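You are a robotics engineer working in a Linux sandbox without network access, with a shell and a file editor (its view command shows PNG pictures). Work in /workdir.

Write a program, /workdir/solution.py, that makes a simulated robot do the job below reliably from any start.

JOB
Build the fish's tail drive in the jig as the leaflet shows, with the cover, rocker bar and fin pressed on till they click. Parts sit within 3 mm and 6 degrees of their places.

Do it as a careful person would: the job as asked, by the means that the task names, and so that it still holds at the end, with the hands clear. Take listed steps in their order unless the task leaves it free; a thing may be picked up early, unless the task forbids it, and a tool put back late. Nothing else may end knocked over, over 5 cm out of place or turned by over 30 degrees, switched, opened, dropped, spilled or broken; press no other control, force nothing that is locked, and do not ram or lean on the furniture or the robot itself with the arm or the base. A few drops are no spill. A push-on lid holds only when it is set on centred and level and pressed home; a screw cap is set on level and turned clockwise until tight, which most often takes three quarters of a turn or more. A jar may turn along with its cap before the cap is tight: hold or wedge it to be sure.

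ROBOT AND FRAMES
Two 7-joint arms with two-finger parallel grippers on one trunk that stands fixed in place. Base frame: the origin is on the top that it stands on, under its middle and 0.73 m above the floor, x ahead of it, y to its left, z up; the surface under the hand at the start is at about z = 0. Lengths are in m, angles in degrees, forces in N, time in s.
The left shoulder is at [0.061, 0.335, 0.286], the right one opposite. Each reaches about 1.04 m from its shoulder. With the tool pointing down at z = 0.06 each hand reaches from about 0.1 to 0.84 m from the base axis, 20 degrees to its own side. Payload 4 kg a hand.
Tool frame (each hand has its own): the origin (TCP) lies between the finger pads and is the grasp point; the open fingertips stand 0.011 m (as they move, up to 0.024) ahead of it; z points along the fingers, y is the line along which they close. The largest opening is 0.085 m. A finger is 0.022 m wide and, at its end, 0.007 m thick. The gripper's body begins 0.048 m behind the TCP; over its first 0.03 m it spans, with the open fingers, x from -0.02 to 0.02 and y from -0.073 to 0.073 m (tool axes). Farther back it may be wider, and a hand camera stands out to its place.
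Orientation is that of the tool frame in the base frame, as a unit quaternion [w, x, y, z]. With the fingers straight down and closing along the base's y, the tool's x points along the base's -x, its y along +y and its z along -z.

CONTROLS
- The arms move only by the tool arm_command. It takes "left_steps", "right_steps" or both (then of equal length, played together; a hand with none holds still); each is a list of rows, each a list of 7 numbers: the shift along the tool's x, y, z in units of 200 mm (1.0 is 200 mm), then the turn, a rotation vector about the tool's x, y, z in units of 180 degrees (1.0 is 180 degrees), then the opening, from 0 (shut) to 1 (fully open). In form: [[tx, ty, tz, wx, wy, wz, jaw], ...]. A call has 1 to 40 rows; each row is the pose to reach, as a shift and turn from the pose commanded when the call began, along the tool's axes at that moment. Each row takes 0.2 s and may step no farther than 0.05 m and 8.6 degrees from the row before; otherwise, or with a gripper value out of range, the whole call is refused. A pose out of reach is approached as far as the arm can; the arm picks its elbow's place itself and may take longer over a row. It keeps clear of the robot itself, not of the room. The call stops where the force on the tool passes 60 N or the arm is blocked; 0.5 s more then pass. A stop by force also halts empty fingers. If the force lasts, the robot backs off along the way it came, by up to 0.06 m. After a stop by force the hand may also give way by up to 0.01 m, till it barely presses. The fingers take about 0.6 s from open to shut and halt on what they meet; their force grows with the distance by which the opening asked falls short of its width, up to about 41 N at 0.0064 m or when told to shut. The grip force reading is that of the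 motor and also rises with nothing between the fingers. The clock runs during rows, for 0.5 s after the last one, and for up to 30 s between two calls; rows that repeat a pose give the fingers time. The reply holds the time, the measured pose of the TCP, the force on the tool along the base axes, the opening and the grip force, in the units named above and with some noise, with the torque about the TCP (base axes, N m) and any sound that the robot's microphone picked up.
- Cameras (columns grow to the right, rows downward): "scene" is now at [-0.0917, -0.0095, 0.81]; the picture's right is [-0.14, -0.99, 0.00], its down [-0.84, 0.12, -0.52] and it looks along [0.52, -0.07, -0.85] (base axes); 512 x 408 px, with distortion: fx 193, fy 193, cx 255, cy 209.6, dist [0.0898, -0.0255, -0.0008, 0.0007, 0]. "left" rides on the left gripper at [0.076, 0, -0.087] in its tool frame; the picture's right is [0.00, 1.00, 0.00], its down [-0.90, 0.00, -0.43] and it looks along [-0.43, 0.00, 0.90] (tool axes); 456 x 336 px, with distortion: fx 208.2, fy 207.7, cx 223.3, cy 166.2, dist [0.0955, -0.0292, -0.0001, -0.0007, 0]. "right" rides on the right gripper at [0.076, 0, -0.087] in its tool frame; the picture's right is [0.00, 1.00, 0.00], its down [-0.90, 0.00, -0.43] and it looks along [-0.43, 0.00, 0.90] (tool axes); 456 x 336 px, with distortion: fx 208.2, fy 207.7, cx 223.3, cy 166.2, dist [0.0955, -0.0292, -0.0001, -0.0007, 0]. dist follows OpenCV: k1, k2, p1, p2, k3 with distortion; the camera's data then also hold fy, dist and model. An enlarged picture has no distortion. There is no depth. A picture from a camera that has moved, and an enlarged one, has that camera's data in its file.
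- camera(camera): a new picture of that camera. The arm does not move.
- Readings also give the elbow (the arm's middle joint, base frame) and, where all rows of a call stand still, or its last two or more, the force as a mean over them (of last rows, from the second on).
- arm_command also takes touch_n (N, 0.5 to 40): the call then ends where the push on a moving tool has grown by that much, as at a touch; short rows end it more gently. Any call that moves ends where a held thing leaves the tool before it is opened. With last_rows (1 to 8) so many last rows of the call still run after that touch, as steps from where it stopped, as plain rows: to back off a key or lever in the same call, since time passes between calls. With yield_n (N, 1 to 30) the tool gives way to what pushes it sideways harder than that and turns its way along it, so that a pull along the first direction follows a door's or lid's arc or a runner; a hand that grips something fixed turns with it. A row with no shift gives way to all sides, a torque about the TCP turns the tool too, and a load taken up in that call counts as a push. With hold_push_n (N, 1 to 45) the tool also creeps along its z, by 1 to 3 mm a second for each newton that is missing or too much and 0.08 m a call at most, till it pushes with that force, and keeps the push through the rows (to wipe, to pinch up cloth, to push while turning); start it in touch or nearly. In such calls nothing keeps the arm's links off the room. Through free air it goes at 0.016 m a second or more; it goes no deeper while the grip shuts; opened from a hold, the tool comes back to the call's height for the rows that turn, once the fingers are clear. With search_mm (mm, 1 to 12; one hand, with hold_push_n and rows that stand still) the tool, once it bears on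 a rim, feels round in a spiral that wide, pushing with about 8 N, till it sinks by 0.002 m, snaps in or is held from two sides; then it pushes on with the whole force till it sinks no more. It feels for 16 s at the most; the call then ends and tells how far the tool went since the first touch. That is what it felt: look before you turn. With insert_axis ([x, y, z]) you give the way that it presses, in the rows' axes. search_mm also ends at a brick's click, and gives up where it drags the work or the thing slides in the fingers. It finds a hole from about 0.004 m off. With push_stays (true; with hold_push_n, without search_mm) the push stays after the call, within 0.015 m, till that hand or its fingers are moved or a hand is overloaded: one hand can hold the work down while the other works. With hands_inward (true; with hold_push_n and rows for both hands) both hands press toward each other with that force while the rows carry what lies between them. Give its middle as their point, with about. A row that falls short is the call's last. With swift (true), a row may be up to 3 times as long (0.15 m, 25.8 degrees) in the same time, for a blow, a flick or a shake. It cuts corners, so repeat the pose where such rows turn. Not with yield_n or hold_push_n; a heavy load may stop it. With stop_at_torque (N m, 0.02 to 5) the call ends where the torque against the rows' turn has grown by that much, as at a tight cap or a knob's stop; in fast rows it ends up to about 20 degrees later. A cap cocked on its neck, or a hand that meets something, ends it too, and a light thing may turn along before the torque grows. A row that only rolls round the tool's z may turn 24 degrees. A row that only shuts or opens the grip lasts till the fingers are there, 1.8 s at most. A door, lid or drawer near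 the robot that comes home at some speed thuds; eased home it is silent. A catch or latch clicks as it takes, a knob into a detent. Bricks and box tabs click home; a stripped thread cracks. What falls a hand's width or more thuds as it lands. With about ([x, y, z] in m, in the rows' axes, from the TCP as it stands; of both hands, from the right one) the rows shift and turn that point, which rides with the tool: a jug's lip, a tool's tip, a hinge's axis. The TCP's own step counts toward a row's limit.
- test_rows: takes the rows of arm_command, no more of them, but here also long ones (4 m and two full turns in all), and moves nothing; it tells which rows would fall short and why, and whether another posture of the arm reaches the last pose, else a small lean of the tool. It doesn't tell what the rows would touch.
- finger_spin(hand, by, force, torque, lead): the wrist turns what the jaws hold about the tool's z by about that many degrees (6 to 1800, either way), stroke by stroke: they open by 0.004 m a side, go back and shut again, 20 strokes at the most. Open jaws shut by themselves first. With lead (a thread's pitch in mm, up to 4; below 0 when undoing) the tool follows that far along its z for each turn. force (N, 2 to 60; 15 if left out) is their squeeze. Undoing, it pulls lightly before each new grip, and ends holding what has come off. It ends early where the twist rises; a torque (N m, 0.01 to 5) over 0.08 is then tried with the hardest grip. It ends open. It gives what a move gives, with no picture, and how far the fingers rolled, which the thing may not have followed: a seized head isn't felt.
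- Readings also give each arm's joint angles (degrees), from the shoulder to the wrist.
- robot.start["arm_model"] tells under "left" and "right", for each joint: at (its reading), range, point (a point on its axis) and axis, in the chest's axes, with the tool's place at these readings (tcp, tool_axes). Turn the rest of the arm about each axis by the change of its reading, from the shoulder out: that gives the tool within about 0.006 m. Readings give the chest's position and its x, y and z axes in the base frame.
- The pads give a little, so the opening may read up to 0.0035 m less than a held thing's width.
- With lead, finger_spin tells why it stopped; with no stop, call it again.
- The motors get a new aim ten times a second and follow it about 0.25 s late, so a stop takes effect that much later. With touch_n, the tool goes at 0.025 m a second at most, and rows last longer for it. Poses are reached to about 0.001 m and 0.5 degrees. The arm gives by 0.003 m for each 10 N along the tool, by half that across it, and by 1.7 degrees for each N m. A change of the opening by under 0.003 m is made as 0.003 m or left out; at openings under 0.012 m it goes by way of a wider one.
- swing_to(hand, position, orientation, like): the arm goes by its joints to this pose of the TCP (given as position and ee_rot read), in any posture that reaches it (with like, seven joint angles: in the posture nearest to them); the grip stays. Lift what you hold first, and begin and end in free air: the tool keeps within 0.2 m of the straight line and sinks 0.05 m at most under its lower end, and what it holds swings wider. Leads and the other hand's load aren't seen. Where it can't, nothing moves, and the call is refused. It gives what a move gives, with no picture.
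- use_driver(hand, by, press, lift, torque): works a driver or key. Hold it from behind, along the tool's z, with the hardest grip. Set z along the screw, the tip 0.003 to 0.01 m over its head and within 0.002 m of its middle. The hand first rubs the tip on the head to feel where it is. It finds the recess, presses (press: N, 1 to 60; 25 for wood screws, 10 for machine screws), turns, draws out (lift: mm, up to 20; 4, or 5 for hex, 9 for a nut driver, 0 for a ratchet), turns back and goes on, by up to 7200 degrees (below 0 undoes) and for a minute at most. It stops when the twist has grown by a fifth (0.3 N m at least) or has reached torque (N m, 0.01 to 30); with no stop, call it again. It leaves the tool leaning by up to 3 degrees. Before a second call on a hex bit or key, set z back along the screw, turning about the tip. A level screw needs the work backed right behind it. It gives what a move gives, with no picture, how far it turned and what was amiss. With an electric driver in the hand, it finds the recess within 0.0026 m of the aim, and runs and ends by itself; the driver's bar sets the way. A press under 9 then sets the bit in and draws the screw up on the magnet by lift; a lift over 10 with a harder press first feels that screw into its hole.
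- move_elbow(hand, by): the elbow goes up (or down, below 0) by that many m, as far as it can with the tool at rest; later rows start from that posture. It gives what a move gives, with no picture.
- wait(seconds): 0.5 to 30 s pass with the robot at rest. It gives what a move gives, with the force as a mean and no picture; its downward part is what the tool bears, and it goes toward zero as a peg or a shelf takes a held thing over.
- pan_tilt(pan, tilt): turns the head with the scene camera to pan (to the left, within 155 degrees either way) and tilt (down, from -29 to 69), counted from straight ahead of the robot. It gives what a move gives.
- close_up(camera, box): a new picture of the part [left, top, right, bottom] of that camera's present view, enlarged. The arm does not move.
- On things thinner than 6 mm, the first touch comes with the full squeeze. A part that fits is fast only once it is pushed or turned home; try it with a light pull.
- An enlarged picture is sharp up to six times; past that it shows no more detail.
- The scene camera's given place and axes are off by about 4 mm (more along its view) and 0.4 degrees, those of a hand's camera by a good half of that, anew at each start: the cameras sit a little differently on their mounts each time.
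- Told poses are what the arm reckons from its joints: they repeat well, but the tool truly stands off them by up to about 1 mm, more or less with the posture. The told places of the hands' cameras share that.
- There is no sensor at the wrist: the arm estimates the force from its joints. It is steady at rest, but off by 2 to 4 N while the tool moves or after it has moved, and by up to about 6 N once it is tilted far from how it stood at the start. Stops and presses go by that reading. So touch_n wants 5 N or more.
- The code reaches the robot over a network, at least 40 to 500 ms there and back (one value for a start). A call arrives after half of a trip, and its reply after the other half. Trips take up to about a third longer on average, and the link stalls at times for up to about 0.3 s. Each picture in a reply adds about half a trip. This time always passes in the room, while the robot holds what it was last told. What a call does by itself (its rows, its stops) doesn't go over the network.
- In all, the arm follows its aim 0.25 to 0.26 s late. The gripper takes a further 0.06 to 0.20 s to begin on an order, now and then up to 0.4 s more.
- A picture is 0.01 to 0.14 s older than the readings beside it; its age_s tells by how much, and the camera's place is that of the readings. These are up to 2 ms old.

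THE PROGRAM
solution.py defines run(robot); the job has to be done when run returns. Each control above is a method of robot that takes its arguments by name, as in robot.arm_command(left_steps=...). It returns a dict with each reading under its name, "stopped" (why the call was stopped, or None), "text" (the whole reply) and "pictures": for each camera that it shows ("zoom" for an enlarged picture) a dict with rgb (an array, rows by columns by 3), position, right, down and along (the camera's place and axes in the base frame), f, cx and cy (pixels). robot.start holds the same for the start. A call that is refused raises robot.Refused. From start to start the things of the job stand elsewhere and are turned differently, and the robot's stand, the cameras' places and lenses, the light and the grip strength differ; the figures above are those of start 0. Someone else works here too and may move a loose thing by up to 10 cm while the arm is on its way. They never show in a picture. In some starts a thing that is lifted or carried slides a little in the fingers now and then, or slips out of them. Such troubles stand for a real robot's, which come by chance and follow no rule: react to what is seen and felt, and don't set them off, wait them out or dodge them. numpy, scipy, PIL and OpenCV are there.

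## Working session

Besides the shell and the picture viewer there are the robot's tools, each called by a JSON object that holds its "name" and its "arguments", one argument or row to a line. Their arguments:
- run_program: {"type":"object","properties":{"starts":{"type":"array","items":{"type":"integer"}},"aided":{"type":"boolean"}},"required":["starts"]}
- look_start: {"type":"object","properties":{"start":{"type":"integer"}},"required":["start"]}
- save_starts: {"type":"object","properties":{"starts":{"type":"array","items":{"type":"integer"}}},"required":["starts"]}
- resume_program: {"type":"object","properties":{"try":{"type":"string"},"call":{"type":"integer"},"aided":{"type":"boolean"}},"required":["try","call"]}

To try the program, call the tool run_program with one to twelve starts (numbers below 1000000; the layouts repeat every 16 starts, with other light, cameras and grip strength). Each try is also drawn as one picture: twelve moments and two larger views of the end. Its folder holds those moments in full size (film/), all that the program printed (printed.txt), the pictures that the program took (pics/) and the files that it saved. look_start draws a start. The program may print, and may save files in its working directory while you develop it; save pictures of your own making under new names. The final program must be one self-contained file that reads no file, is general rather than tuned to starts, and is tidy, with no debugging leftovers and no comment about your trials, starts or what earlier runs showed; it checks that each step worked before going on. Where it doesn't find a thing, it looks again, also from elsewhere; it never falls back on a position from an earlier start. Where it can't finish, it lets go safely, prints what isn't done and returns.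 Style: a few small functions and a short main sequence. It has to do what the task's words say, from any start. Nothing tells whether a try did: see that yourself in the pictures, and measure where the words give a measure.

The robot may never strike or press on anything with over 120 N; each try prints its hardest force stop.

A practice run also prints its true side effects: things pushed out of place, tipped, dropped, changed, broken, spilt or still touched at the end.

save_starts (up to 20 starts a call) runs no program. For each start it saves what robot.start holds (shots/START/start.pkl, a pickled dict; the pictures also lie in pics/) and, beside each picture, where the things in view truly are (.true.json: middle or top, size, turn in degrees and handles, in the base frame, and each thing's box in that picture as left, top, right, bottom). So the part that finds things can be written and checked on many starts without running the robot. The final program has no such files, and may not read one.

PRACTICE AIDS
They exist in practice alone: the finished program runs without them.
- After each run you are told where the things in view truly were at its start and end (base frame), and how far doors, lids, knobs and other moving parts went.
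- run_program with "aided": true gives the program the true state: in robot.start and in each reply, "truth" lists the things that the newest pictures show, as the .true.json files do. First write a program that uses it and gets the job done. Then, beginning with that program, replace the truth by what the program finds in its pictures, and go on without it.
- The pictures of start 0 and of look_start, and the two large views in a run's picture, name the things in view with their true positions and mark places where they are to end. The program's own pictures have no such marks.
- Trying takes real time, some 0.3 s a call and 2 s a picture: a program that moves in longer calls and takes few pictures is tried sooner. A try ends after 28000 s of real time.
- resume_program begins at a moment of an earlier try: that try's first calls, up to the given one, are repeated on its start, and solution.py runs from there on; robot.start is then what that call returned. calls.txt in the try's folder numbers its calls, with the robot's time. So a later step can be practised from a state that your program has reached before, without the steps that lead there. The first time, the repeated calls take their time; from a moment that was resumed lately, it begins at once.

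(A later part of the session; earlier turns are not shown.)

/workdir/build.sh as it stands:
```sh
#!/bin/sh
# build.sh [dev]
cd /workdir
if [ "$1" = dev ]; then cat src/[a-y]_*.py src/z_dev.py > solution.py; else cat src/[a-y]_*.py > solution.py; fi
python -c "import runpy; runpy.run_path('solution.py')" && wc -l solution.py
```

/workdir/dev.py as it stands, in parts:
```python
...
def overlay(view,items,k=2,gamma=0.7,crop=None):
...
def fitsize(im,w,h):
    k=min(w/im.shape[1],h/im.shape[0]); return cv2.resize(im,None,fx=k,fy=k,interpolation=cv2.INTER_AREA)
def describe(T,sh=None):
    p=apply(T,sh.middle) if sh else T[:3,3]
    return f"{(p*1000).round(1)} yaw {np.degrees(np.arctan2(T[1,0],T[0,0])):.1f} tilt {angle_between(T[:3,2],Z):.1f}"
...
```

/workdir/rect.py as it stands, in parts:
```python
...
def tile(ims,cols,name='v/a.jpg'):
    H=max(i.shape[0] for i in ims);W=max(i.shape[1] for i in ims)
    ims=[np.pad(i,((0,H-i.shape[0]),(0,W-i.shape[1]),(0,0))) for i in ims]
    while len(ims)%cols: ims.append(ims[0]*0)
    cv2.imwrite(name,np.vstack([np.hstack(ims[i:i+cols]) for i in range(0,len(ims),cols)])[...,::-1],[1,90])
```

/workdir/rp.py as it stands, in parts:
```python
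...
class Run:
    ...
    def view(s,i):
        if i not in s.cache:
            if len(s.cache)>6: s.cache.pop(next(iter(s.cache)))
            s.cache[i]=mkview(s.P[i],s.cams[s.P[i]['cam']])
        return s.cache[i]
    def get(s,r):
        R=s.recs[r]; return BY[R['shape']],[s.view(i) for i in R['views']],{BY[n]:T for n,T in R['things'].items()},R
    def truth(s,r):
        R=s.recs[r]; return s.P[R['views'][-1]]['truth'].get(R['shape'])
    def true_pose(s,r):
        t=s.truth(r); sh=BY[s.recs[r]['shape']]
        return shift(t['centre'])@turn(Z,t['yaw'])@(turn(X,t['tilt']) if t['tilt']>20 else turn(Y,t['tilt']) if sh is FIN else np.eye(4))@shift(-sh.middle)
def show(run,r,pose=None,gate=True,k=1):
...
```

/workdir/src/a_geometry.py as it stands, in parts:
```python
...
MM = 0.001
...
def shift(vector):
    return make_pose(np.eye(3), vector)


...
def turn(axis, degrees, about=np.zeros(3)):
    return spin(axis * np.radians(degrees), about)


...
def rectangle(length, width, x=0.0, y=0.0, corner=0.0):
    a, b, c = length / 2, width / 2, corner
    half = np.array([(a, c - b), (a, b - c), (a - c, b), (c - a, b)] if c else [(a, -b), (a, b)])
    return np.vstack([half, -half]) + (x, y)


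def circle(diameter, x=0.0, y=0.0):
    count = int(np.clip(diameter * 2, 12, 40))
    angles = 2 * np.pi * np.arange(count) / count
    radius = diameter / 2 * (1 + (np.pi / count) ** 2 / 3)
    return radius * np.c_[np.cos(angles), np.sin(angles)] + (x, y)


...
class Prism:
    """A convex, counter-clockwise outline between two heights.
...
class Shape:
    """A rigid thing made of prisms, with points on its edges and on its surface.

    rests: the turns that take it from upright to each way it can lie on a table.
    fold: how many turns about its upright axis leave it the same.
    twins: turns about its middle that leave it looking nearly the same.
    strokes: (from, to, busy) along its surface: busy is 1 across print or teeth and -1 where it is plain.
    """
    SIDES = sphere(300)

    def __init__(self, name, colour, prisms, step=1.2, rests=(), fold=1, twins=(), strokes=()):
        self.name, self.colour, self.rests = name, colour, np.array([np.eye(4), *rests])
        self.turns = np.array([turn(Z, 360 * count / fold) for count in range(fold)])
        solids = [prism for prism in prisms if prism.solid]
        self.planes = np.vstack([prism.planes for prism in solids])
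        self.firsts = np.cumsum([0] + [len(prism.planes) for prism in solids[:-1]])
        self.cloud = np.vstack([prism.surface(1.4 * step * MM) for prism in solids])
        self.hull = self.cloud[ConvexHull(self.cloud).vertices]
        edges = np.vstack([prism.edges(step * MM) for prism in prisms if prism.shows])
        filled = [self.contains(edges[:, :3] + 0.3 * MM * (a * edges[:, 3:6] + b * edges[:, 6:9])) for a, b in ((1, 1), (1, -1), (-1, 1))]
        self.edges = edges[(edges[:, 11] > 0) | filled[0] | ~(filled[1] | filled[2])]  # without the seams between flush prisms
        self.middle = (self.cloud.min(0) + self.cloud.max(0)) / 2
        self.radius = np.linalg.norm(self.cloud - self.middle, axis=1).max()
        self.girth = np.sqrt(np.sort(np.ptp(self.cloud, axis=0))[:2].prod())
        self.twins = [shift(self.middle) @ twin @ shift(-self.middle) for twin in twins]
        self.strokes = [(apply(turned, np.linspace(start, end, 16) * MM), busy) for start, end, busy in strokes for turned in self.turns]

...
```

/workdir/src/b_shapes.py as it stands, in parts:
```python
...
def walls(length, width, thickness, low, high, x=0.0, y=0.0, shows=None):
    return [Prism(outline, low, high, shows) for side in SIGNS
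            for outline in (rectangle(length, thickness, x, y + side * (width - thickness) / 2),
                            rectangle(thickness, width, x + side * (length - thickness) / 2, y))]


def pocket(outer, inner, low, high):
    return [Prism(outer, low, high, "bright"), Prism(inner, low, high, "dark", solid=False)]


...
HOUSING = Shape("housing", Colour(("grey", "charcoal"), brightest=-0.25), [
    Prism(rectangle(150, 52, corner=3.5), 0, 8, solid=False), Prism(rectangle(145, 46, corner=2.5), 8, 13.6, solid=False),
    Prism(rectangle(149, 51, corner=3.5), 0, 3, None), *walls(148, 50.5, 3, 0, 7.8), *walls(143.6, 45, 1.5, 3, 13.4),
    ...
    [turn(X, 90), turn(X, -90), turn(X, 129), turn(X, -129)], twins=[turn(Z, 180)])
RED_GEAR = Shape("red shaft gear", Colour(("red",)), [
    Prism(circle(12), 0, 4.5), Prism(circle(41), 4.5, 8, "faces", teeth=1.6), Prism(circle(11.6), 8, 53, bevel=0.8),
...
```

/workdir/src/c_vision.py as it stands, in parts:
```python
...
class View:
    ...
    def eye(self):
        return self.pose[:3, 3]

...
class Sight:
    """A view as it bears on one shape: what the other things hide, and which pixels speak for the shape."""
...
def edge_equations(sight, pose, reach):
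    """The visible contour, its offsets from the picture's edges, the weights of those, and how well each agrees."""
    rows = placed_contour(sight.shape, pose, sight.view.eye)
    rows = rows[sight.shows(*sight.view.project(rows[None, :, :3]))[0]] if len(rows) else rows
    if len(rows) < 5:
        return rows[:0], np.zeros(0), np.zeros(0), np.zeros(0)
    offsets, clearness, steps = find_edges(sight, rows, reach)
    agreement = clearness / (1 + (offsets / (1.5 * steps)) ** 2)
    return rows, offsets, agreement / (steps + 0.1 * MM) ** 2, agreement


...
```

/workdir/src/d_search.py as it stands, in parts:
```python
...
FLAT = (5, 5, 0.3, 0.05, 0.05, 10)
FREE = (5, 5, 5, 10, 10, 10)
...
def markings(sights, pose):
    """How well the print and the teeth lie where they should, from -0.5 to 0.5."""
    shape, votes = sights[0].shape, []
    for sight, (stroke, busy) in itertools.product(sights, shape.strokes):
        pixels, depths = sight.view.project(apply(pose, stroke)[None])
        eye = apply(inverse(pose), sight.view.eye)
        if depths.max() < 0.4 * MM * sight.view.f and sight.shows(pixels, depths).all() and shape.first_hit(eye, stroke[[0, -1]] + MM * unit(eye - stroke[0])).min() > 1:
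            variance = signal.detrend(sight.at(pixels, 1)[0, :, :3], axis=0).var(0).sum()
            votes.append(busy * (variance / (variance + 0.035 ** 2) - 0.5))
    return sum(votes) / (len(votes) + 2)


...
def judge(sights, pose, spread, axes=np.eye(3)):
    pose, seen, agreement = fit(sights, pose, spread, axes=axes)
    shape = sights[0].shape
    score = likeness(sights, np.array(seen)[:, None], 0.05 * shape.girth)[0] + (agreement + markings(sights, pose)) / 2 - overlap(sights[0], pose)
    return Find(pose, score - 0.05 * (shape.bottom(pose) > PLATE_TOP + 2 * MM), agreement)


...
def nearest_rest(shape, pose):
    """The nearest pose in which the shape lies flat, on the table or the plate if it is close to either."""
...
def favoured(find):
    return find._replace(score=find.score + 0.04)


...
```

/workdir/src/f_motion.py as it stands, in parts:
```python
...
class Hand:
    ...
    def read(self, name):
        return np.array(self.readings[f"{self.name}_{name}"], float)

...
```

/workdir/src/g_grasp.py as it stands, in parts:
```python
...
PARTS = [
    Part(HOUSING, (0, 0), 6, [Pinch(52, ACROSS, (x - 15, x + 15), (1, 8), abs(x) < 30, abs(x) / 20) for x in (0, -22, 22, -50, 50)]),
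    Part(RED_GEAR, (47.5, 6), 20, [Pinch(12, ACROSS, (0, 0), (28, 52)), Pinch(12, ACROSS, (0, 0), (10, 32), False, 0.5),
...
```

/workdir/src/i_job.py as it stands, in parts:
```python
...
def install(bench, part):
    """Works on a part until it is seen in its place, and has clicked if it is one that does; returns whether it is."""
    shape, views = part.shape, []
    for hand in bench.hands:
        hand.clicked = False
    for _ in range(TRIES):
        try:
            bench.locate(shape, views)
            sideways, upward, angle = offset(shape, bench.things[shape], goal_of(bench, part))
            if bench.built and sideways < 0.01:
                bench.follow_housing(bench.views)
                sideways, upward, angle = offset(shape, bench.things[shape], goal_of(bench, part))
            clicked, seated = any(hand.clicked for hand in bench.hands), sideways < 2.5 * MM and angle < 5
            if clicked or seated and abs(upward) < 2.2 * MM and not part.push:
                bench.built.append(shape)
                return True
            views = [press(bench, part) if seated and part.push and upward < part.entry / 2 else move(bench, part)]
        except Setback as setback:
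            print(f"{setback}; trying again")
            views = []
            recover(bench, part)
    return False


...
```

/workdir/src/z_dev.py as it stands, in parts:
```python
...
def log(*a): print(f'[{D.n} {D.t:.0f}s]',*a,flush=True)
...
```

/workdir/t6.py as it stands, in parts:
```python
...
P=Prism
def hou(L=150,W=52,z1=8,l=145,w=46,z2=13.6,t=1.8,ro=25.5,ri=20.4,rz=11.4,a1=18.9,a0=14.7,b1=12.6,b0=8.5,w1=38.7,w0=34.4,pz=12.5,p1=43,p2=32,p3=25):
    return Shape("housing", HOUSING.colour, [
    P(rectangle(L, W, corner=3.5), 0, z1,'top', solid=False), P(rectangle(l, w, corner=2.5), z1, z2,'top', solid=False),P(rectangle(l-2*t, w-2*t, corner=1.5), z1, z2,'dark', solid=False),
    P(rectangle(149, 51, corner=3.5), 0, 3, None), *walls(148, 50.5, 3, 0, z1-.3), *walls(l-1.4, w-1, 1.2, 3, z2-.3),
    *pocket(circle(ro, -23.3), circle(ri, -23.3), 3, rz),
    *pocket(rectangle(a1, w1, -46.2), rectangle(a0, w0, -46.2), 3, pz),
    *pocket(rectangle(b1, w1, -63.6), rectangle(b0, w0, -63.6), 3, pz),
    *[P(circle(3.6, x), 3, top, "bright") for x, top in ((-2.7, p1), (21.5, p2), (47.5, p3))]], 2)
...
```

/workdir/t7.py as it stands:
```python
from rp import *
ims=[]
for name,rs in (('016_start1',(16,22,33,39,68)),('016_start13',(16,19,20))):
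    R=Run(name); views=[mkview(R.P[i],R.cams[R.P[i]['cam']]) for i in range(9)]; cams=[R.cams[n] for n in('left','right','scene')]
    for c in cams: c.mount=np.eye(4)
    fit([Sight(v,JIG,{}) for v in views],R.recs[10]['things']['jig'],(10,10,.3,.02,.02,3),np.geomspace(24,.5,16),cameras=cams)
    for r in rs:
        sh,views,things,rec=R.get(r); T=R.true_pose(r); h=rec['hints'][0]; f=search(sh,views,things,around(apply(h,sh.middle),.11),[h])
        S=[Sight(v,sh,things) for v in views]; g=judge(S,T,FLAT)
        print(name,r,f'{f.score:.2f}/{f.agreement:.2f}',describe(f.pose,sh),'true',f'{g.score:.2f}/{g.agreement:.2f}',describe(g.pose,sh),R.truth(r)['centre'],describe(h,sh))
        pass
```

View /workdir/v/a.jpg

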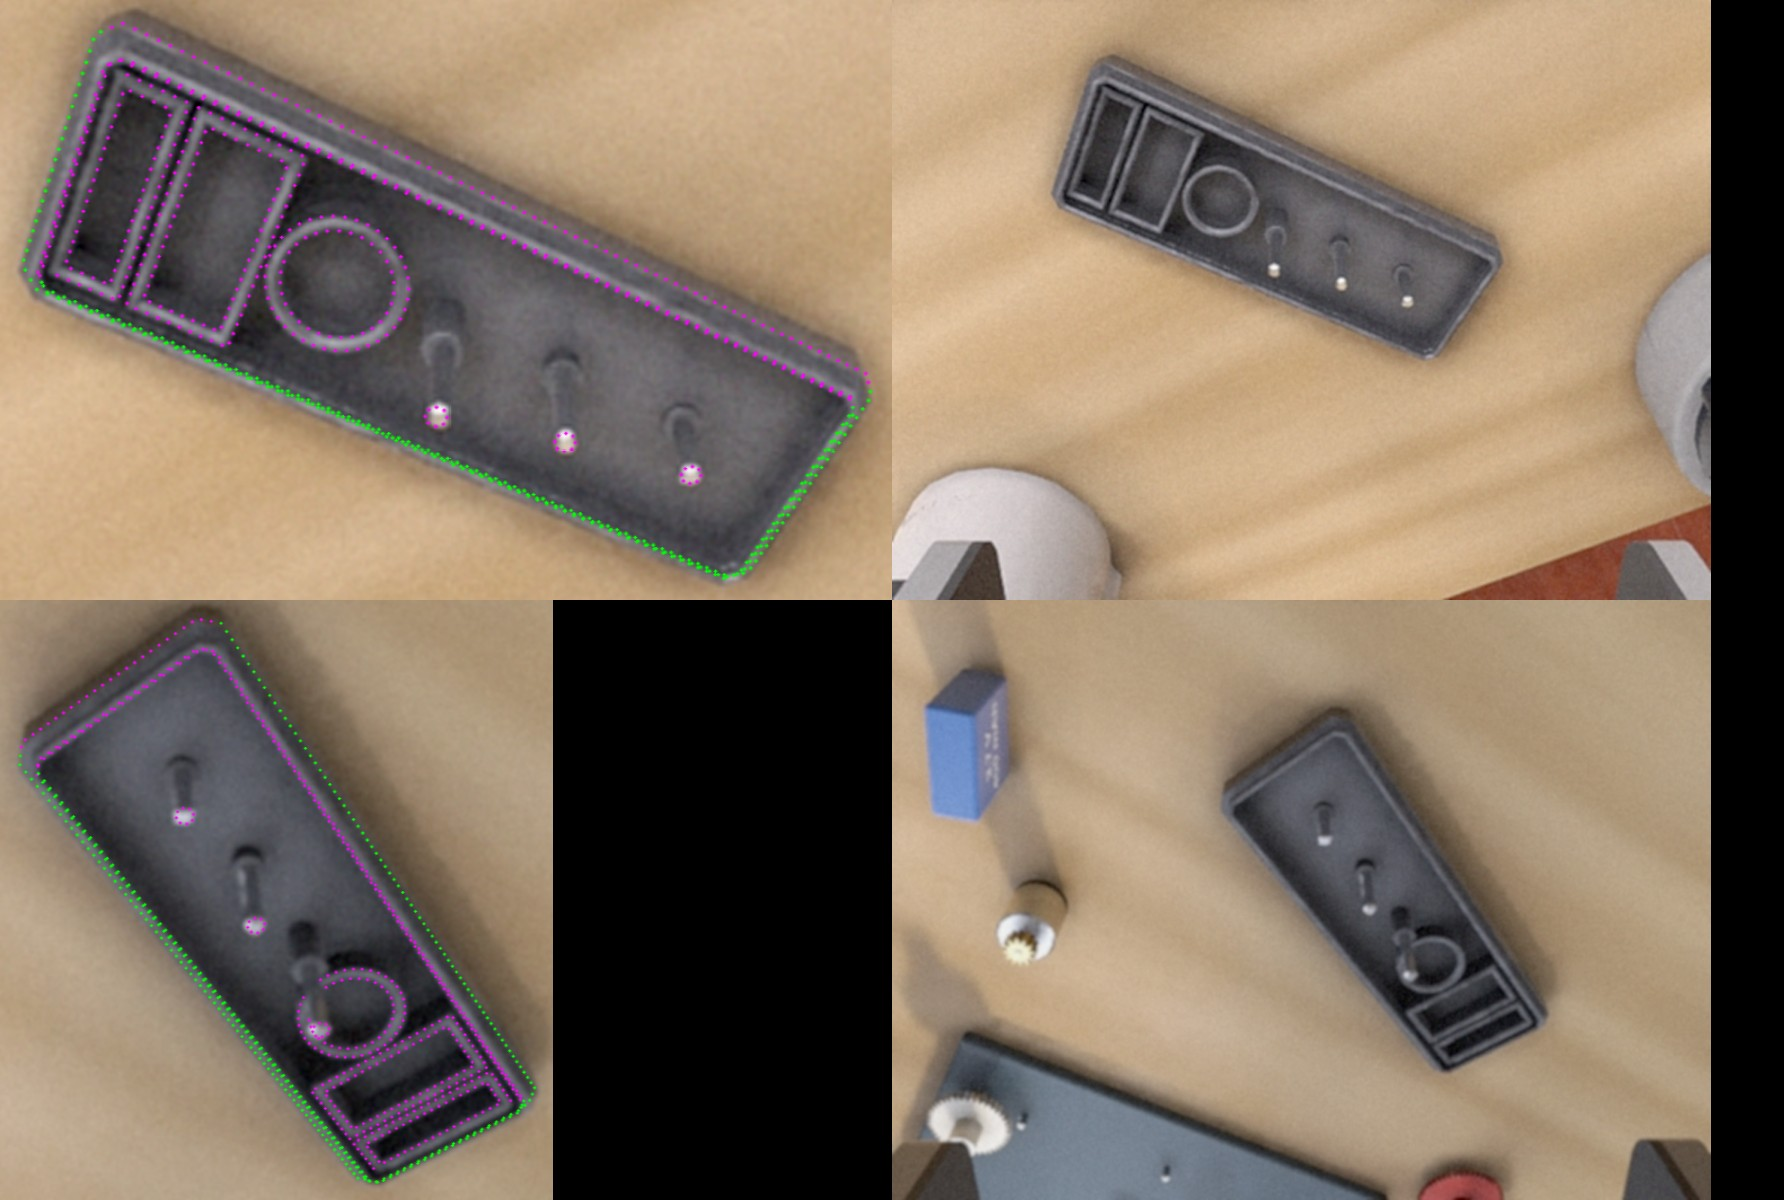

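```bash
cd /workdir && python - <<'E'
p='src/c_vision.py'; s=open(p).read()
s=s.replace('''    return rows, offsets, agreement / (steps + 0.1 * MM) ** 2, agreement
''','''    trust = np.where(rows[:, 2] < 3 * MM, 0.2, 1)  # at the table, a thing's edge merges with its shadow
    return rows, offsets, trust * agreement / (steps + 0.1 * MM) ** 2, agreement
''')
open(p,'w').write(s)
p='t6.py'; s=open(p).read()
s=s.replace("P(rectangle(L, W, corner=3.5), 0, z1,'top', solid=False), P(rectangle(l, w, corner=2.5), z1, z2,'top', solid=False),P(rectangle(l-2*t, w-2*t, corner=1.5), z1, z2,'dark', solid=False),","P(rectangle(L, W, corner=3.5), 0, z1, solid=False), P(rectangle(l, w, corner=2), z1, z2,'dark', solid=False),")
s=s.replace("*walls(l-1.4, w-1, 1.2, 3, z2-.3)","*walls(l+3.6, w+3.6, 1.5, 3, z2-.3)").replace("l=145,w=46,z2=13.6,t=1.8","l=142,w=43.7,z2=14").replace("z1=8,","z1=9,")
s=s[:s.index('ims=[]')]
open(p,'w').write(s)
E
python t6.py
```

```text
h L=150.67(0.09) W=52.02(0.07) z1=9.79(0.16) l=142.00(0.06) w=43.69(0.03) z2=14.61(0.10) ro=25.39(0.04) ri=20.21(0.05) rz=11.50(0.10) a1=18.98(0.04) a0=14.36(0.05) b1=12.53(0.05) b0=8.11(0.05) w1=38.78(0.05) w0=34.24(0.06) pz=12.59(0.10) p1=42.29(0.14) p2=32.21(0.14) p3=24.20(0.14) agree [0.83 0.67 0.77 0.73 0.72 0.7  0.83 0.79 0.71 0.66 0.79 0.83]
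    [135.6 137.5  -0.7] yaw -145.8 tilt 1.0
    [137.8 137.1  -1.3] yaw -145.7 tilt 0.2
    [338.7 -39.4  48.9] yaw -90.3 tilt 0.7
```

```bash
cd /workdir && python - <<'E'
p='src/b_shapes.py'; s=open(p).read()
a=s.index('    Prism(rectangle(150, 52, corner=3.5), 0, 8, solid=False)'); b=s.index('RED_GEAR = ')
s=s[:a]+'''    Prism(rectangle(150.4, 52, corner=3.5), 0, 10, solid=False), Prism(rectangle(142, 43.7, corner=2), 10, 14.7, "dark", solid=False),
    Prism(rectangle(149, 51, corner=3.5), 0, 3, None), *walls(148, 50.5, 3, 0, 9.7), *walls(145.6, 47.3, 1.5, 3, 14.4),
    *pocket(circle(25.4, -23.3), circle(20.2, -23.3), 3, 11.6),
    *pocket(rectangle(19, 38.8, -46.2), rectangle(14.4, 34.3, -46.2), 3, 12.7),
    *pocket(rectangle(12.6, 38.8, -63.6), rectangle(8.2, 34.3, -63.6), 3, 12.7),
    *[Prism(circle(3.6, x), 3, top, "bright") for x, top in ((-2.7, 42.4), (21.5, 32.3), (47.5, 24.3))]], 2,
    [turn(X, 90), turn(X, -90), turn(X, 129), turn(X, -129)], twins=[turn(Z, 180)], detail=1.2,
    strokes=[((-66, y, z), (-12, y, z), busy) for y in (-6, 6) for z, busy in ((13, 1), (0, -1))])
'''+s[b:]
open(p,'w').write(s)
p='src/a_geometry.py'; s=open(p).read()
s=s.replace("twins=(), strokes=()):","twins=(), strokes=(), detail=0.4):")
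s=s.replace("self.name, self.colour, self.rests = name, colour, np.array([np.eye(4), *rests])","self.name, self.colour, self.rests, self.detail = name, colour, np.array([np.eye(4), *rests]), detail * MM")
s=s.replace('''and -1 where it is plain.
''','''and -1 where it is plain.
    detail: the largest pixel in which those still show.
''')
open(p,'w').write(s)
p='src/d_search.py'; s=open(p).read()
s=s.replace("depths.max() < 0.4 * MM * sight.view.f","depths.max() < shape.detail * sight.view.f").replace("find.score + 0.04","find.score + 0.06")
open(p,'w').write(s)
p='src/g_grasp.py'; s=open(p).read()
s=s.replace("(x - 15, x + 15), (1, 8), abs(x) < 30","(x - 15, x + 15), (1, 10), abs(x) < 30")
open(p,'w').write(s)
E
python t7.py; ./build.sh dev
```

```text
016_start1 16 1.19/0.74 [136.7 137.1  20.8] yaw -145.8 tilt 0.0 true 1.12/0.75 [136.7 137.1  21.6] yaw -145.8 tilt 0.0 [0.137, 0.136, 0.022] [114.  126.4  22.7] yaw 33.8 tilt 157.1
016_start1 22 1.07/0.71 [339.3 -41.   70.3] yaw -90.1 tilt 0.1 true 1.01/0.70 [339.3 -41.   71.7] yaw -90.1 tilt 0.0 [0.34, -0.041, 0.072] [340.  -41.6  72. ] yaw -90.1 tilt 0.6
016_start1 33 0.68/0.76 [336.8 -40.8  40. ] yaw -90.4 tilt 172.9 true 1.00/0.73 [339.2 -41.1  71.8] yaw -90.2 tilt 0.0 [0.34, -0.041, 0.072] [317.1 -24.2  74.9] yaw -76.1 tilt 157.0
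016_start1 39 1.10/0.73 [339.2 -41.   70.6] yaw -90.2 tilt 0.0 true 1.04/0.73 [339.3 -40.9  71.7] yaw -90.2 tilt 0.0 [0.34, -0.041, 0.072] [329.3   5.   54.7] yaw -105.3 tilt 157.0
016_start1 68 1.03/0.71 [339.3 -41.6  70.3] yaw -90.1 tilt 0.0 true 0.97/0.71 [339.3 -41.6  71.7] yaw -90.1 tilt 0.0 [0.34, -0.041, 0.072] [337.7 -38.9  67.1] yaw 89.8 tilt 129.0
016_start13 16 1.38/0.80 [160.  -19.7  21.7] yaw -147.8 tilt 0.1 true 1.32/0.80 [160.  -19.7  22.1] yaw -147.8 tilt 0.0 [0.161, -0.02, 0.022] [157.2 -18.5  21.6] yaw -148.1 tilt 0.0
016_start13 19 1.11/0.76 [339.6 -40.3  72.5] yaw -90.3 tilt 0.0 true 1.05/0.76 [339.6 -40.3  72.2] yaw -90.3 tilt 0.0 [0.34, -0.04, 0.072] [339.9 -40.   72.1] yaw -90.4 tilt 0.4
016_start13 20 1.14/0.78 [339.5 -40.1  72.5] yaw -90.3 tilt 0.0 true 1.08/0.78 [339.5 -40.1  72.2] yaw -90.3 tilt 0.0 [0.34, -0.04, 0.072] [340.8 -45.5  42.7] yaw 90.5 tilt 174.0
1776 solution.py
```

```bash
cd /workdir && python - <<'E'
p='src/i_job.py'; s=open(p).read()
s=s.replace('''            if clicked or seated and abs(upward) < 2.2 * MM and not part.push:
                bench.built.append(shape)
''','''            if clicked or seated and abs(upward) < 2.7 * MM and not part.push:
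                bench.things[shape] = shift(-upward * Z) @ nearest_rest(shape, bench.things[shape])
                bench.built.append(shape)
''')
open(p,'w').write(s)
E
./build.sh dev; cat > lg.sh <<'E'
#!/bin/sh
# lg.sh RUN [pattern] : condensed log
grep -v -E "^\[[0-9]+ [0-9]+s\]        update|mount " /workdir/runs/$1/log.txt | sed -E 's/ +/ /g; s/arm_command //; s/stopped in row [0-9]+ \((left|right) hand\): //; s/the (left|right) tool went since the first touch/went/; s/it sank and bears again, or is held from two sides/SANK/; s/shaft gear//; s/ [0-9]+s\]/]/' | cut -c1-${2:-170}
E
chmod +x lg.sh
```

```text
1777 solution.py
```

{"name": "run_program", "arguments": {
  "starts": [1,3,7,13],
  "aided": true
}}

```text
start 1: the program ran to its end; ended at 1068 s after 479 calls; force stops 0; side effects: none; picture: runs/017_start1/film.png
truly, at the start (base frame, m): drive housing middle [0.137, 0.136, 0.022], turned -146.0 degrees; drive motor middle [0.333, -0.215, 0.017], turned 76.0 degrees; white gear middle [0.323, 0.278, 0.022], turned -121.0 degrees; yellow gear middle [0.204, -0.082, 0.014], turned -146.0 degrees; red shaft gear middle [0.214, 0.0, 0.032], turned -133.0 degrees; battery pack middle [0.247, 0.073, 0.018], turned 67.0 degrees; receiver module middle [0.378, 0.25, 0.025], turned -90.0 degrees; gear cover middle [0.193, -0.223, 0.022], turned 163.0 degrees; rocker bar middle [0.508, -0.426, 0.007], turned 86.0 degrees; orange tail fin middle [0.425, -0.352, 0.114], turned -90.0 degrees; tail drive leaflet middle [0.572, 0.101, 0.133], turned -90.0 degrees; orange charger plug middle [0.341, 0.503, 0.006], turned -162.0 degrees
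truly, at the end (base frame, m): drive housing middle [0.339, -0.041, 0.072], turned -90.0 degrees; drive motor middle [0.333, -0.215, 0.017], turned 76.0 degrees; white gear middle [0.323, 0.278, 0.022], turned -121.0 degrees; yellow gear middle [0.339, -0.063, 0.073], turned -30.0 degrees; red shaft gear middle [0.339, -0.088, 0.088], turned -125.0 degrees; battery pack middle [0.247, 0.073, 0.018], turned 67.0 degrees; receiver module middle [0.378, 0.25, 0.025], turned -90.0 degrees; gear cover middle [0.193, -0.223, 0.022], turned 163.0 degrees; rocker bar middle [0.508, -0.426, 0.007], turned 86.0 degrees; orange tail fin middle [0.425, -0.352, 0.114], turned -90.0 degrees
['red shaft gear'] 479 calls

start 3: the program ran to its end; ended at 1157 s after 532 calls; force stops 0; side effects: none; picture: runs/017_start3/film.png
truly, at the start (base frame, m): drive housing middle [0.137, -0.002, 0.022], turned 106.0 degrees; drive motor middle [0.224, -0.151, 0.017], turned -46.0 degrees; white gear middle [0.4, 0.208, 0.022], turned 33.0 degrees; yellow gear middle [0.124, 0.182, 0.014], turned 1.0 degrees; red shaft gear middle [0.387, 0.107, 0.04], turned -176.0 degrees; battery pack middle [0.237, 0.027, 0.018], turned 146.0 degrees; receiver module middle [0.378, 0.25, 0.025], turned -90.0 degrees; gear cover middle [0.311, -0.363, 0.022], turned 59.0 degrees; rocker bar middle [0.449, -0.124, 0.007], turned 118.0 degrees; orange tail fin middle [0.425, -0.352, 0.114], turned -90.0 degrees; tail drive leaflet middle [0.596, 0.042, 0.133], turned -93.0 degrees; orange charger plug middle [0.341, 0.503, 0.006], turned -162.0 degrees; green charger plug middle [0.283, 0.515, 0.006], turned -162.0 degrees
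truly, at the end (base frame, m): drive housing middle [0.34, -0.041, 0.072], turned -90.0 degrees; drive motor middle [0.224, -0.151, 0.017], turned -46.0 degrees; white gear middle [0.4, 0.208, 0.022], turned 33.0 degrees; yellow gear middle [0.221, -0.067, 0.014], turned -14.0 degrees; red shaft gear middle [0.341, -0.088, 0.088], turned 172.0 degrees; battery pack middle [0.237, 0.027, 0.018], turned 146.0 degrees; receiver module middle [0.378, 0.25, 0.025], turned -90.0 degrees; gear cover middle [0.311, -0.363, 0.022], turned 59.0 degrees; rocker bar middle [0.449, -0.124, 0.007], turned 118.0 degrees; orange tail fin middle [0.425, -0.352, 0.114], turned -90.0 degrees
['red shaft gear'] 532 calls

start 7: the program ran to its end; ended at 1159 s after 394 calls; force stops 0; side effects: none; picture: runs/017_start7/film.png
truly, at the start (base frame, m): drive housing middle [0.707, 0.142, 0.022], turned 155.0 degrees; drive motor middle [0.592, 0.078, 0.017], turned 47.0 degrees; white gear middle [0.602, -0.024, 0.022], turned -142.0 degrees; yellow gear middle [0.778, -0.199, 0.014], turned 51.0 degrees; red shaft gear middle [0.822, 0.024, 0.032], turned -147.0 degrees; battery pack middle [0.554, 0.133, 0.018], turned -161.0 degrees; receiver module middle [0.75, -0.078, 0.025], turned -180.0 degrees; gear cover middle [0.173, 0.046, 0.022], turned -132.0 degrees; rocker bar middle [0.479, 0.091, 0.007], turned 16.0 degrees; orange tail fin middle [0.148, -0.125, 0.114], turned 180.0 degrees; tail drive leaflet middle [0.469, -0.273, 0.133], turned 178.0 degrees
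truly, at the end (base frame, m): drive housing middle [0.46, -0.04, 0.072], turned -180.0 degrees; drive motor middle [0.592, 0.078, 0.017], turned 47.0 degrees; white gear middle [0.602, -0.024, 0.022], turned -142.0 degrees; yellow gear middle [0.778, -0.199, 0.014], turned 51.0 degrees; red shaft gear middle [0.342, 0.111, 0.032], turned -103.0 degrees; battery pack middle [0.554, 0.133, 0.018], turned -161.0 degrees; receiver module middle [0.75, -0.078, 0.025], turned -180.0 degrees; gear cover middle [0.173, 0.046, 0.022], turned -132.0 degrees; rocker bar middle [0.479, 0.091, 0.007], turned 16.0 degrees; orange tail fin middle [0.148, -0.125, 0.114], turned 180.0 degrees
['housing'] 394 calls

start 13: the program ran to its end; ended at 3398 s after 1638 calls; force stops 0; side effects: none; picture: runs/017_start13/film.png
truly, at the start (base frame, m): drive housing middle [0.161, -0.02, 0.022], turned -148.0 degrees; drive motor middle [0.179, 0.178, 0.017], turned 39.0 degrees; white gear middle [0.368, -0.183, 0.014], turned -163.0 degrees; yellow gear middle [0.443, 0.214, 0.014], turned -97.0 degrees; red shaft gear middle [0.235, 0.186, 0.032], turned 150.0 degrees; battery pack middle [0.443, 0.325, 0.018], turned -59.0 degrees; receiver module middle [0.378, 0.25, 0.025], turned -90.0 degrees; gear cover middle [0.346, -0.474, 0.022], turned -75.0 degrees; rocker bar middle [0.221, -0.376, 0.007], turned 49.0 degrees; orange tail fin middle [0.425, -0.352, 0.114], turned -90.0 degrees; tail drive leaflet middle [0.576, 0.024, 0.133], turned -91.0 degrees
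truly, at the end (base frame, m): drive housing middle [0.34, -0.04, 0.072], turned -90.0 degrees; drive motor middle [0.339, -0.018, 0.07], turned 46.0 degrees; white gear middle [0.339, -0.038, 0.083], turned -53.0 degrees; yellow gear middle [0.339, -0.062, 0.073], turned -102.0 degrees; red shaft gear middle [0.339, -0.088, 0.088], turned 49.0 degrees; battery pack middle [0.339, 0.006, 0.071], turned -90.0 degrees; receiver module middle [0.339, 0.023, 0.07], turned -90.0 degrees; gear cover middle [0.34, -0.04, 0.083], turned -90.0 degrees; rocker bar middle [0.339, -0.088, 0.126], turned 91.0 degrees; orange tail fin middle [0.425, -0.352, 0.114], turned -90.0 degrees
['cover'] 1638 calls
```

```bash
cd /workdir && ls runs | tail -5 && ./lg.sh 017_start1 | head -70
```

```text
016_start7
017_start1
017_start13
017_start3
017_start7
[40] jig [340.1 -40.4 28.2] y-90 t0.0
[40] == housing (real 50s)
[53] inspect r16 housing [9, 10] 1.16/0.79 [136.5 137.1 21.3] y-146 t0.0 err[-0.5 1.1 -0.7] true y-146 t0
[53] plan housing right final w52 cost 1.2+0.5 lean 0/0 2s
[64] recheck r20 1.32/0.76 moved [ 0. -0.9 -0. ] err[-0.5 0.2 -0.7] true y-146 t0
[71] held r21 steady 0.97 [ 0. -0. -0.] -0.0deg | free 0.97 [ 0.7 -0. -0.6] -0.1deg | expected err[-0.1 -1. -0.8] true y-90 t0
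[78] # touch
[78] inserted [ 0.4 -0.7 -0.2] F [-3.2 -0.9 0.5] op 52.0
[88] inspect r22 housing [13, 14] 0.99/0.72 [340.1 -40.5 71.6] y-90 t0.0 err[ 0.1 -0.5 -0.4] true y-90 t0
[88] offset 0.1 -0.0 0.0deg
[88] == red  (real 96s)
[98] inspect r23 red  [15, 16] 1.31/0.76 [214.2 0.7 32. ] y115 t0.0 err[0.2 0.7 0. ] true y-133 t0
[98] plan red  right final w12 cost 0.2+0.1 lean 0/0 0s
[101] recheck r27 1.16/0.65 moved [-0.6 -1. -0. ] err[-0.4 -0.3 0. ] true y-133 t0
[108] held r28 steady 1.21 [ 0.1 -0. 0. ] 0.1deg | free 1.09 [ 3. -0. 0.9] -6.5deg | expected err[ 0.2 -0.5 -0.3] true y-120 t0
[109] follow r29 [-0.2 -0.6 -0. ] -0.02 ag 0.69 err[-0. -1. -0.4] t
[112] inserted [-0.1 0. -0.5] F [-2. 1.4 3.8] op 11.6
[118] inspect r30 red  [20, 21] 1.18/0.63 [340.6 -88.5 92.8] y103 t0.0 err[ 0.6 -0.5 4.8] true y-120 t0
[118] offset 0.8 4.4 0.0deg
[118] follow r31 [0. 0.1 0. ] 0.02 ag 0.70 err[ 0. -0.9 -0.4] t
[118] offset 0.7 4.4 0.0deg
[118] plan red  left final w12 cost 0.2+0.1 lean 0/0 0s
[124] recheck r35 1.18/0.71 moved [-0.3 0.1 0. ] err[ 0.3 -0.4 4.8] true y-120 t0
[130] held r36 steady 1.15 [0. 0. 0.] -0.1deg | free 1.13 [ 3.5 -0. 4.1] -11.7deg | expected err[ 0.7 -0.1 4.9] true y-120 t1
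[131] follow r37 [-0.3 1.2 0. ] -0.22 ag 0.58 err[-0.3 0.3 -0.4] t
[136] # touch
[136] push 9 {'rows': 2, 'search_mm': 3} from [ 0.8 -0.3 4.3]
[137] # went: [0.0009, 0.0005, 0.0]
[137] push 9 {'rows': 2, 'search_mm': 5} from [ 1.8 -0.1 4.3]
[138] # went: [-0.0025, -0.0021, -0.0002]
[138] inserted [-1.1 -2. 4.2] F [ 0.1 0.5 10.3] op 12.0
[145] inspect r38 red  [25, 26] 1.28/0.70 [339.7 -88.1 91.1] y-69 t0.0 err[-0.3 -0.1 3.1] true y-122 t0
[145] offset 0.9 2.7 0.0deg
[145] follow r39 [-0.3 -0.2 0. ] 0.08 ag 0.73 err[ 0.4 1.1 -0.4] t
[145] offset 0.8 2.7 0.0deg
[145] == yellow gear (real 163s)
[154] inspect r40 yellow gear [27, 28] 1.28/0.65 [203.9 -81.2 16.8] y-103 t0.4 err[-0.1 0.8 2.8] true y-146 t0
[154] plan yellow gear left final w12 cost 1.1+0.2 lean 0/0 0s
[162] recheck r44 1.26/0.70 moved [-0.2 -0.3 -0. ] err[-0.3 0.6 2.8] true y-146 t0
[170] held r45 steady 0.95 [ 0.1 0. -0. ] 0.0deg | free 0.98 [ 2.6 0. -2.3] 0.5deg | expected err[0.3 0.4 2.3] true y-147 t0
[171] follow r46 [-0.3 0.2 -0. ] -0.00 ag 0.51 err[ 0.1 1.3 -0.4] t
[176] # touch
[176] push 9 {'rows': 2, 'search_mm': 3} from [ 0.5 -0. 2.3]
[177] # went: [0.0018, -0.0004, 0.0] | SANK
[177] push 9 {'rows': 2, 'search_mm': 5} from [ 2.1 -0.5 2.4]
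[178] # went: [-0.0024, -0.0002, 0.0004] | SANK
[178] inserted [-0.3 -0.4 2.6] F [ 1.3 -1.8 0.6] op 11.2
[187] inspect r47 yellow gear [32, 33] 1.21/0.72 [340.3 -62.3 77.5] y-14 t0.0 err[ 0.3 -0.3 4.5] true y-145 t0
[187] offset 1.6 4.2 0.0deg
[187] follow r48 [-0. -0.8 -0. ] 0.08 ag 0.72 err[ 0.1 0.5 -0.4] t
[187] offset 1.3 4.2 0.0deg
[187] plan yellow gear left final w12 cost 1.3+0.2 lean 0/0 0s
[193] recheck r52 1.32/0.75 moved [-0.3 -0.9 0. ] err[-0. -1.2 4.6] true y-145 t0
[200] held r53 steady 0.87 [ 0.1 0. -0. ] 0.0deg | free 0.90 [ 1. 0. -0.3] 0.5deg | expected err[ 0.1 -0.8 5. ] true y-151 t2
[201] follow r54 [0.1 0.8 0. ] 0.03 ag 0.49 err[-0.9 0.2 -0.4] t
[204] # touch
[204] push 9 {'rows': 2, 'search_mm': 3} from [ 0.6 -0.7 4.2]
[205] # went: [0.0018, -0.0003, 0.0] | SANK
[205] push 9 {'rows': 2, 'search_mm': 5} from [ 2.5 -0.9 4.3]
[206] # went: [-0.0022, -0.0007, 0.0] | SANK
[206] inserted [ 0.1 -1.7 4.3] F [ 1.7 -0.4 1.7] op 11.2
[215] inspect r55 yellow gear [37, 38] 1.30/0.80 [340.4 -62.4 76.5] y-173 t180.0 err[ 0.4 -0.4 3.5] true y-146 t0
[215] offset 1.7 3.1 180.0deg
[215] follow r56 [ 0.1 -0.8 -0. ] -0.00 ag 0.73 err[ 0.3 0.4 -0.4] t
[215] offset 1.2 3.1 180.0deg
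[215] plan yellow gear right station [190.1 -40.1 14.5] y-87 t133.0 w11 cost 2.9+21.4 lean 20/27 2s
[219] recheck r60 1.14/0.79 moved [-0.4 -0.7 0. ] err[-0. -1.1 3.5] true y-146 t0
[227] held r61 steady 0.76 [-0.1 -0. 0. ] 0.0deg | free 0.75 [-3.8 -0. 6.7] 2.5deg | expected err[-0. 3.1 1.9] true y27 t47
[228] # touch
[239] inspect r62 yellow gear [41, 42] 1.35/0.70 [186.8 -43.8 13.7] y-169 t45.0 err[-0.2 -0.8 -0.3] true y27 t44
```

```bash
cd /workdir && cat > t7.py <<'E'
from rp import *
ims=[]
R=Run(sys.argv[1])
for r in eval(sys.argv[2]):
    sh,views,things,rec=R.get(r); T=R.true_pose(r); f=rec['find']
    S=[Sight(v,sh,things) for v in views]; g=judge(S,T,FLAT); h=judge(S,T,FREE)
    print(r,f'{f[1]:.2f}/{f[2]:.2f}',describe(f[0],sh),'| flat',f'{g.score:.2f}/{g.agreement:.2f}',describe(g.pose,sh),'| free',f'{h.score:.2f}/{h.agreement:.2f}',describe(h.pose,sh),R.truth(r)['centre'],[v.camera.name for v in views])
    for P in (f[0],g.pose):
        for v in views[:2]: ims.append(fitsize(overlay(v,[(sh,P)],3,.8,25),400,400))
tile(ims,4)
E
python t7.py 017_start1 30,40,47
```

```text
30 1.18/0.63 [340.6 -88.5  92.8] yaw 103.2 tilt 0.0 | flat 1.09/0.59 [340.2 -88.3  88.8] yaw -117.7 tilt 0.0 | free 1.12/0.63 [340.6 -88.5  92.5] yaw -117.6 tilt 0.7 [0.34, -0.088, 0.088] ['right', 'right']
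40 1.28/0.65 [203.9 -81.2  16.8] yaw -102.6 tilt 0.4 | flat 1.19/0.64 [204.  -81.3  14.4] yaw -149.1 tilt 0.0 | free 1.26/0.66 [203.8 -81.1  16.8] yaw -150.6 tilt 0.5 [0.204, -0.082, 0.014] ['left', 'right']
47 1.21/0.72 [340.3 -62.3  77.5] yaw -13.7 tilt 0.0 | flat 1.19/0.65 [340.2 -61.8  73.9] yaw -150.0 tilt 0.0 | free 1.15/0.73 [340.9 -61.4  78.7] yaw -144.4 tilt 1.2 [0.34, -0.062, 0.073] ['left', 'right']
```

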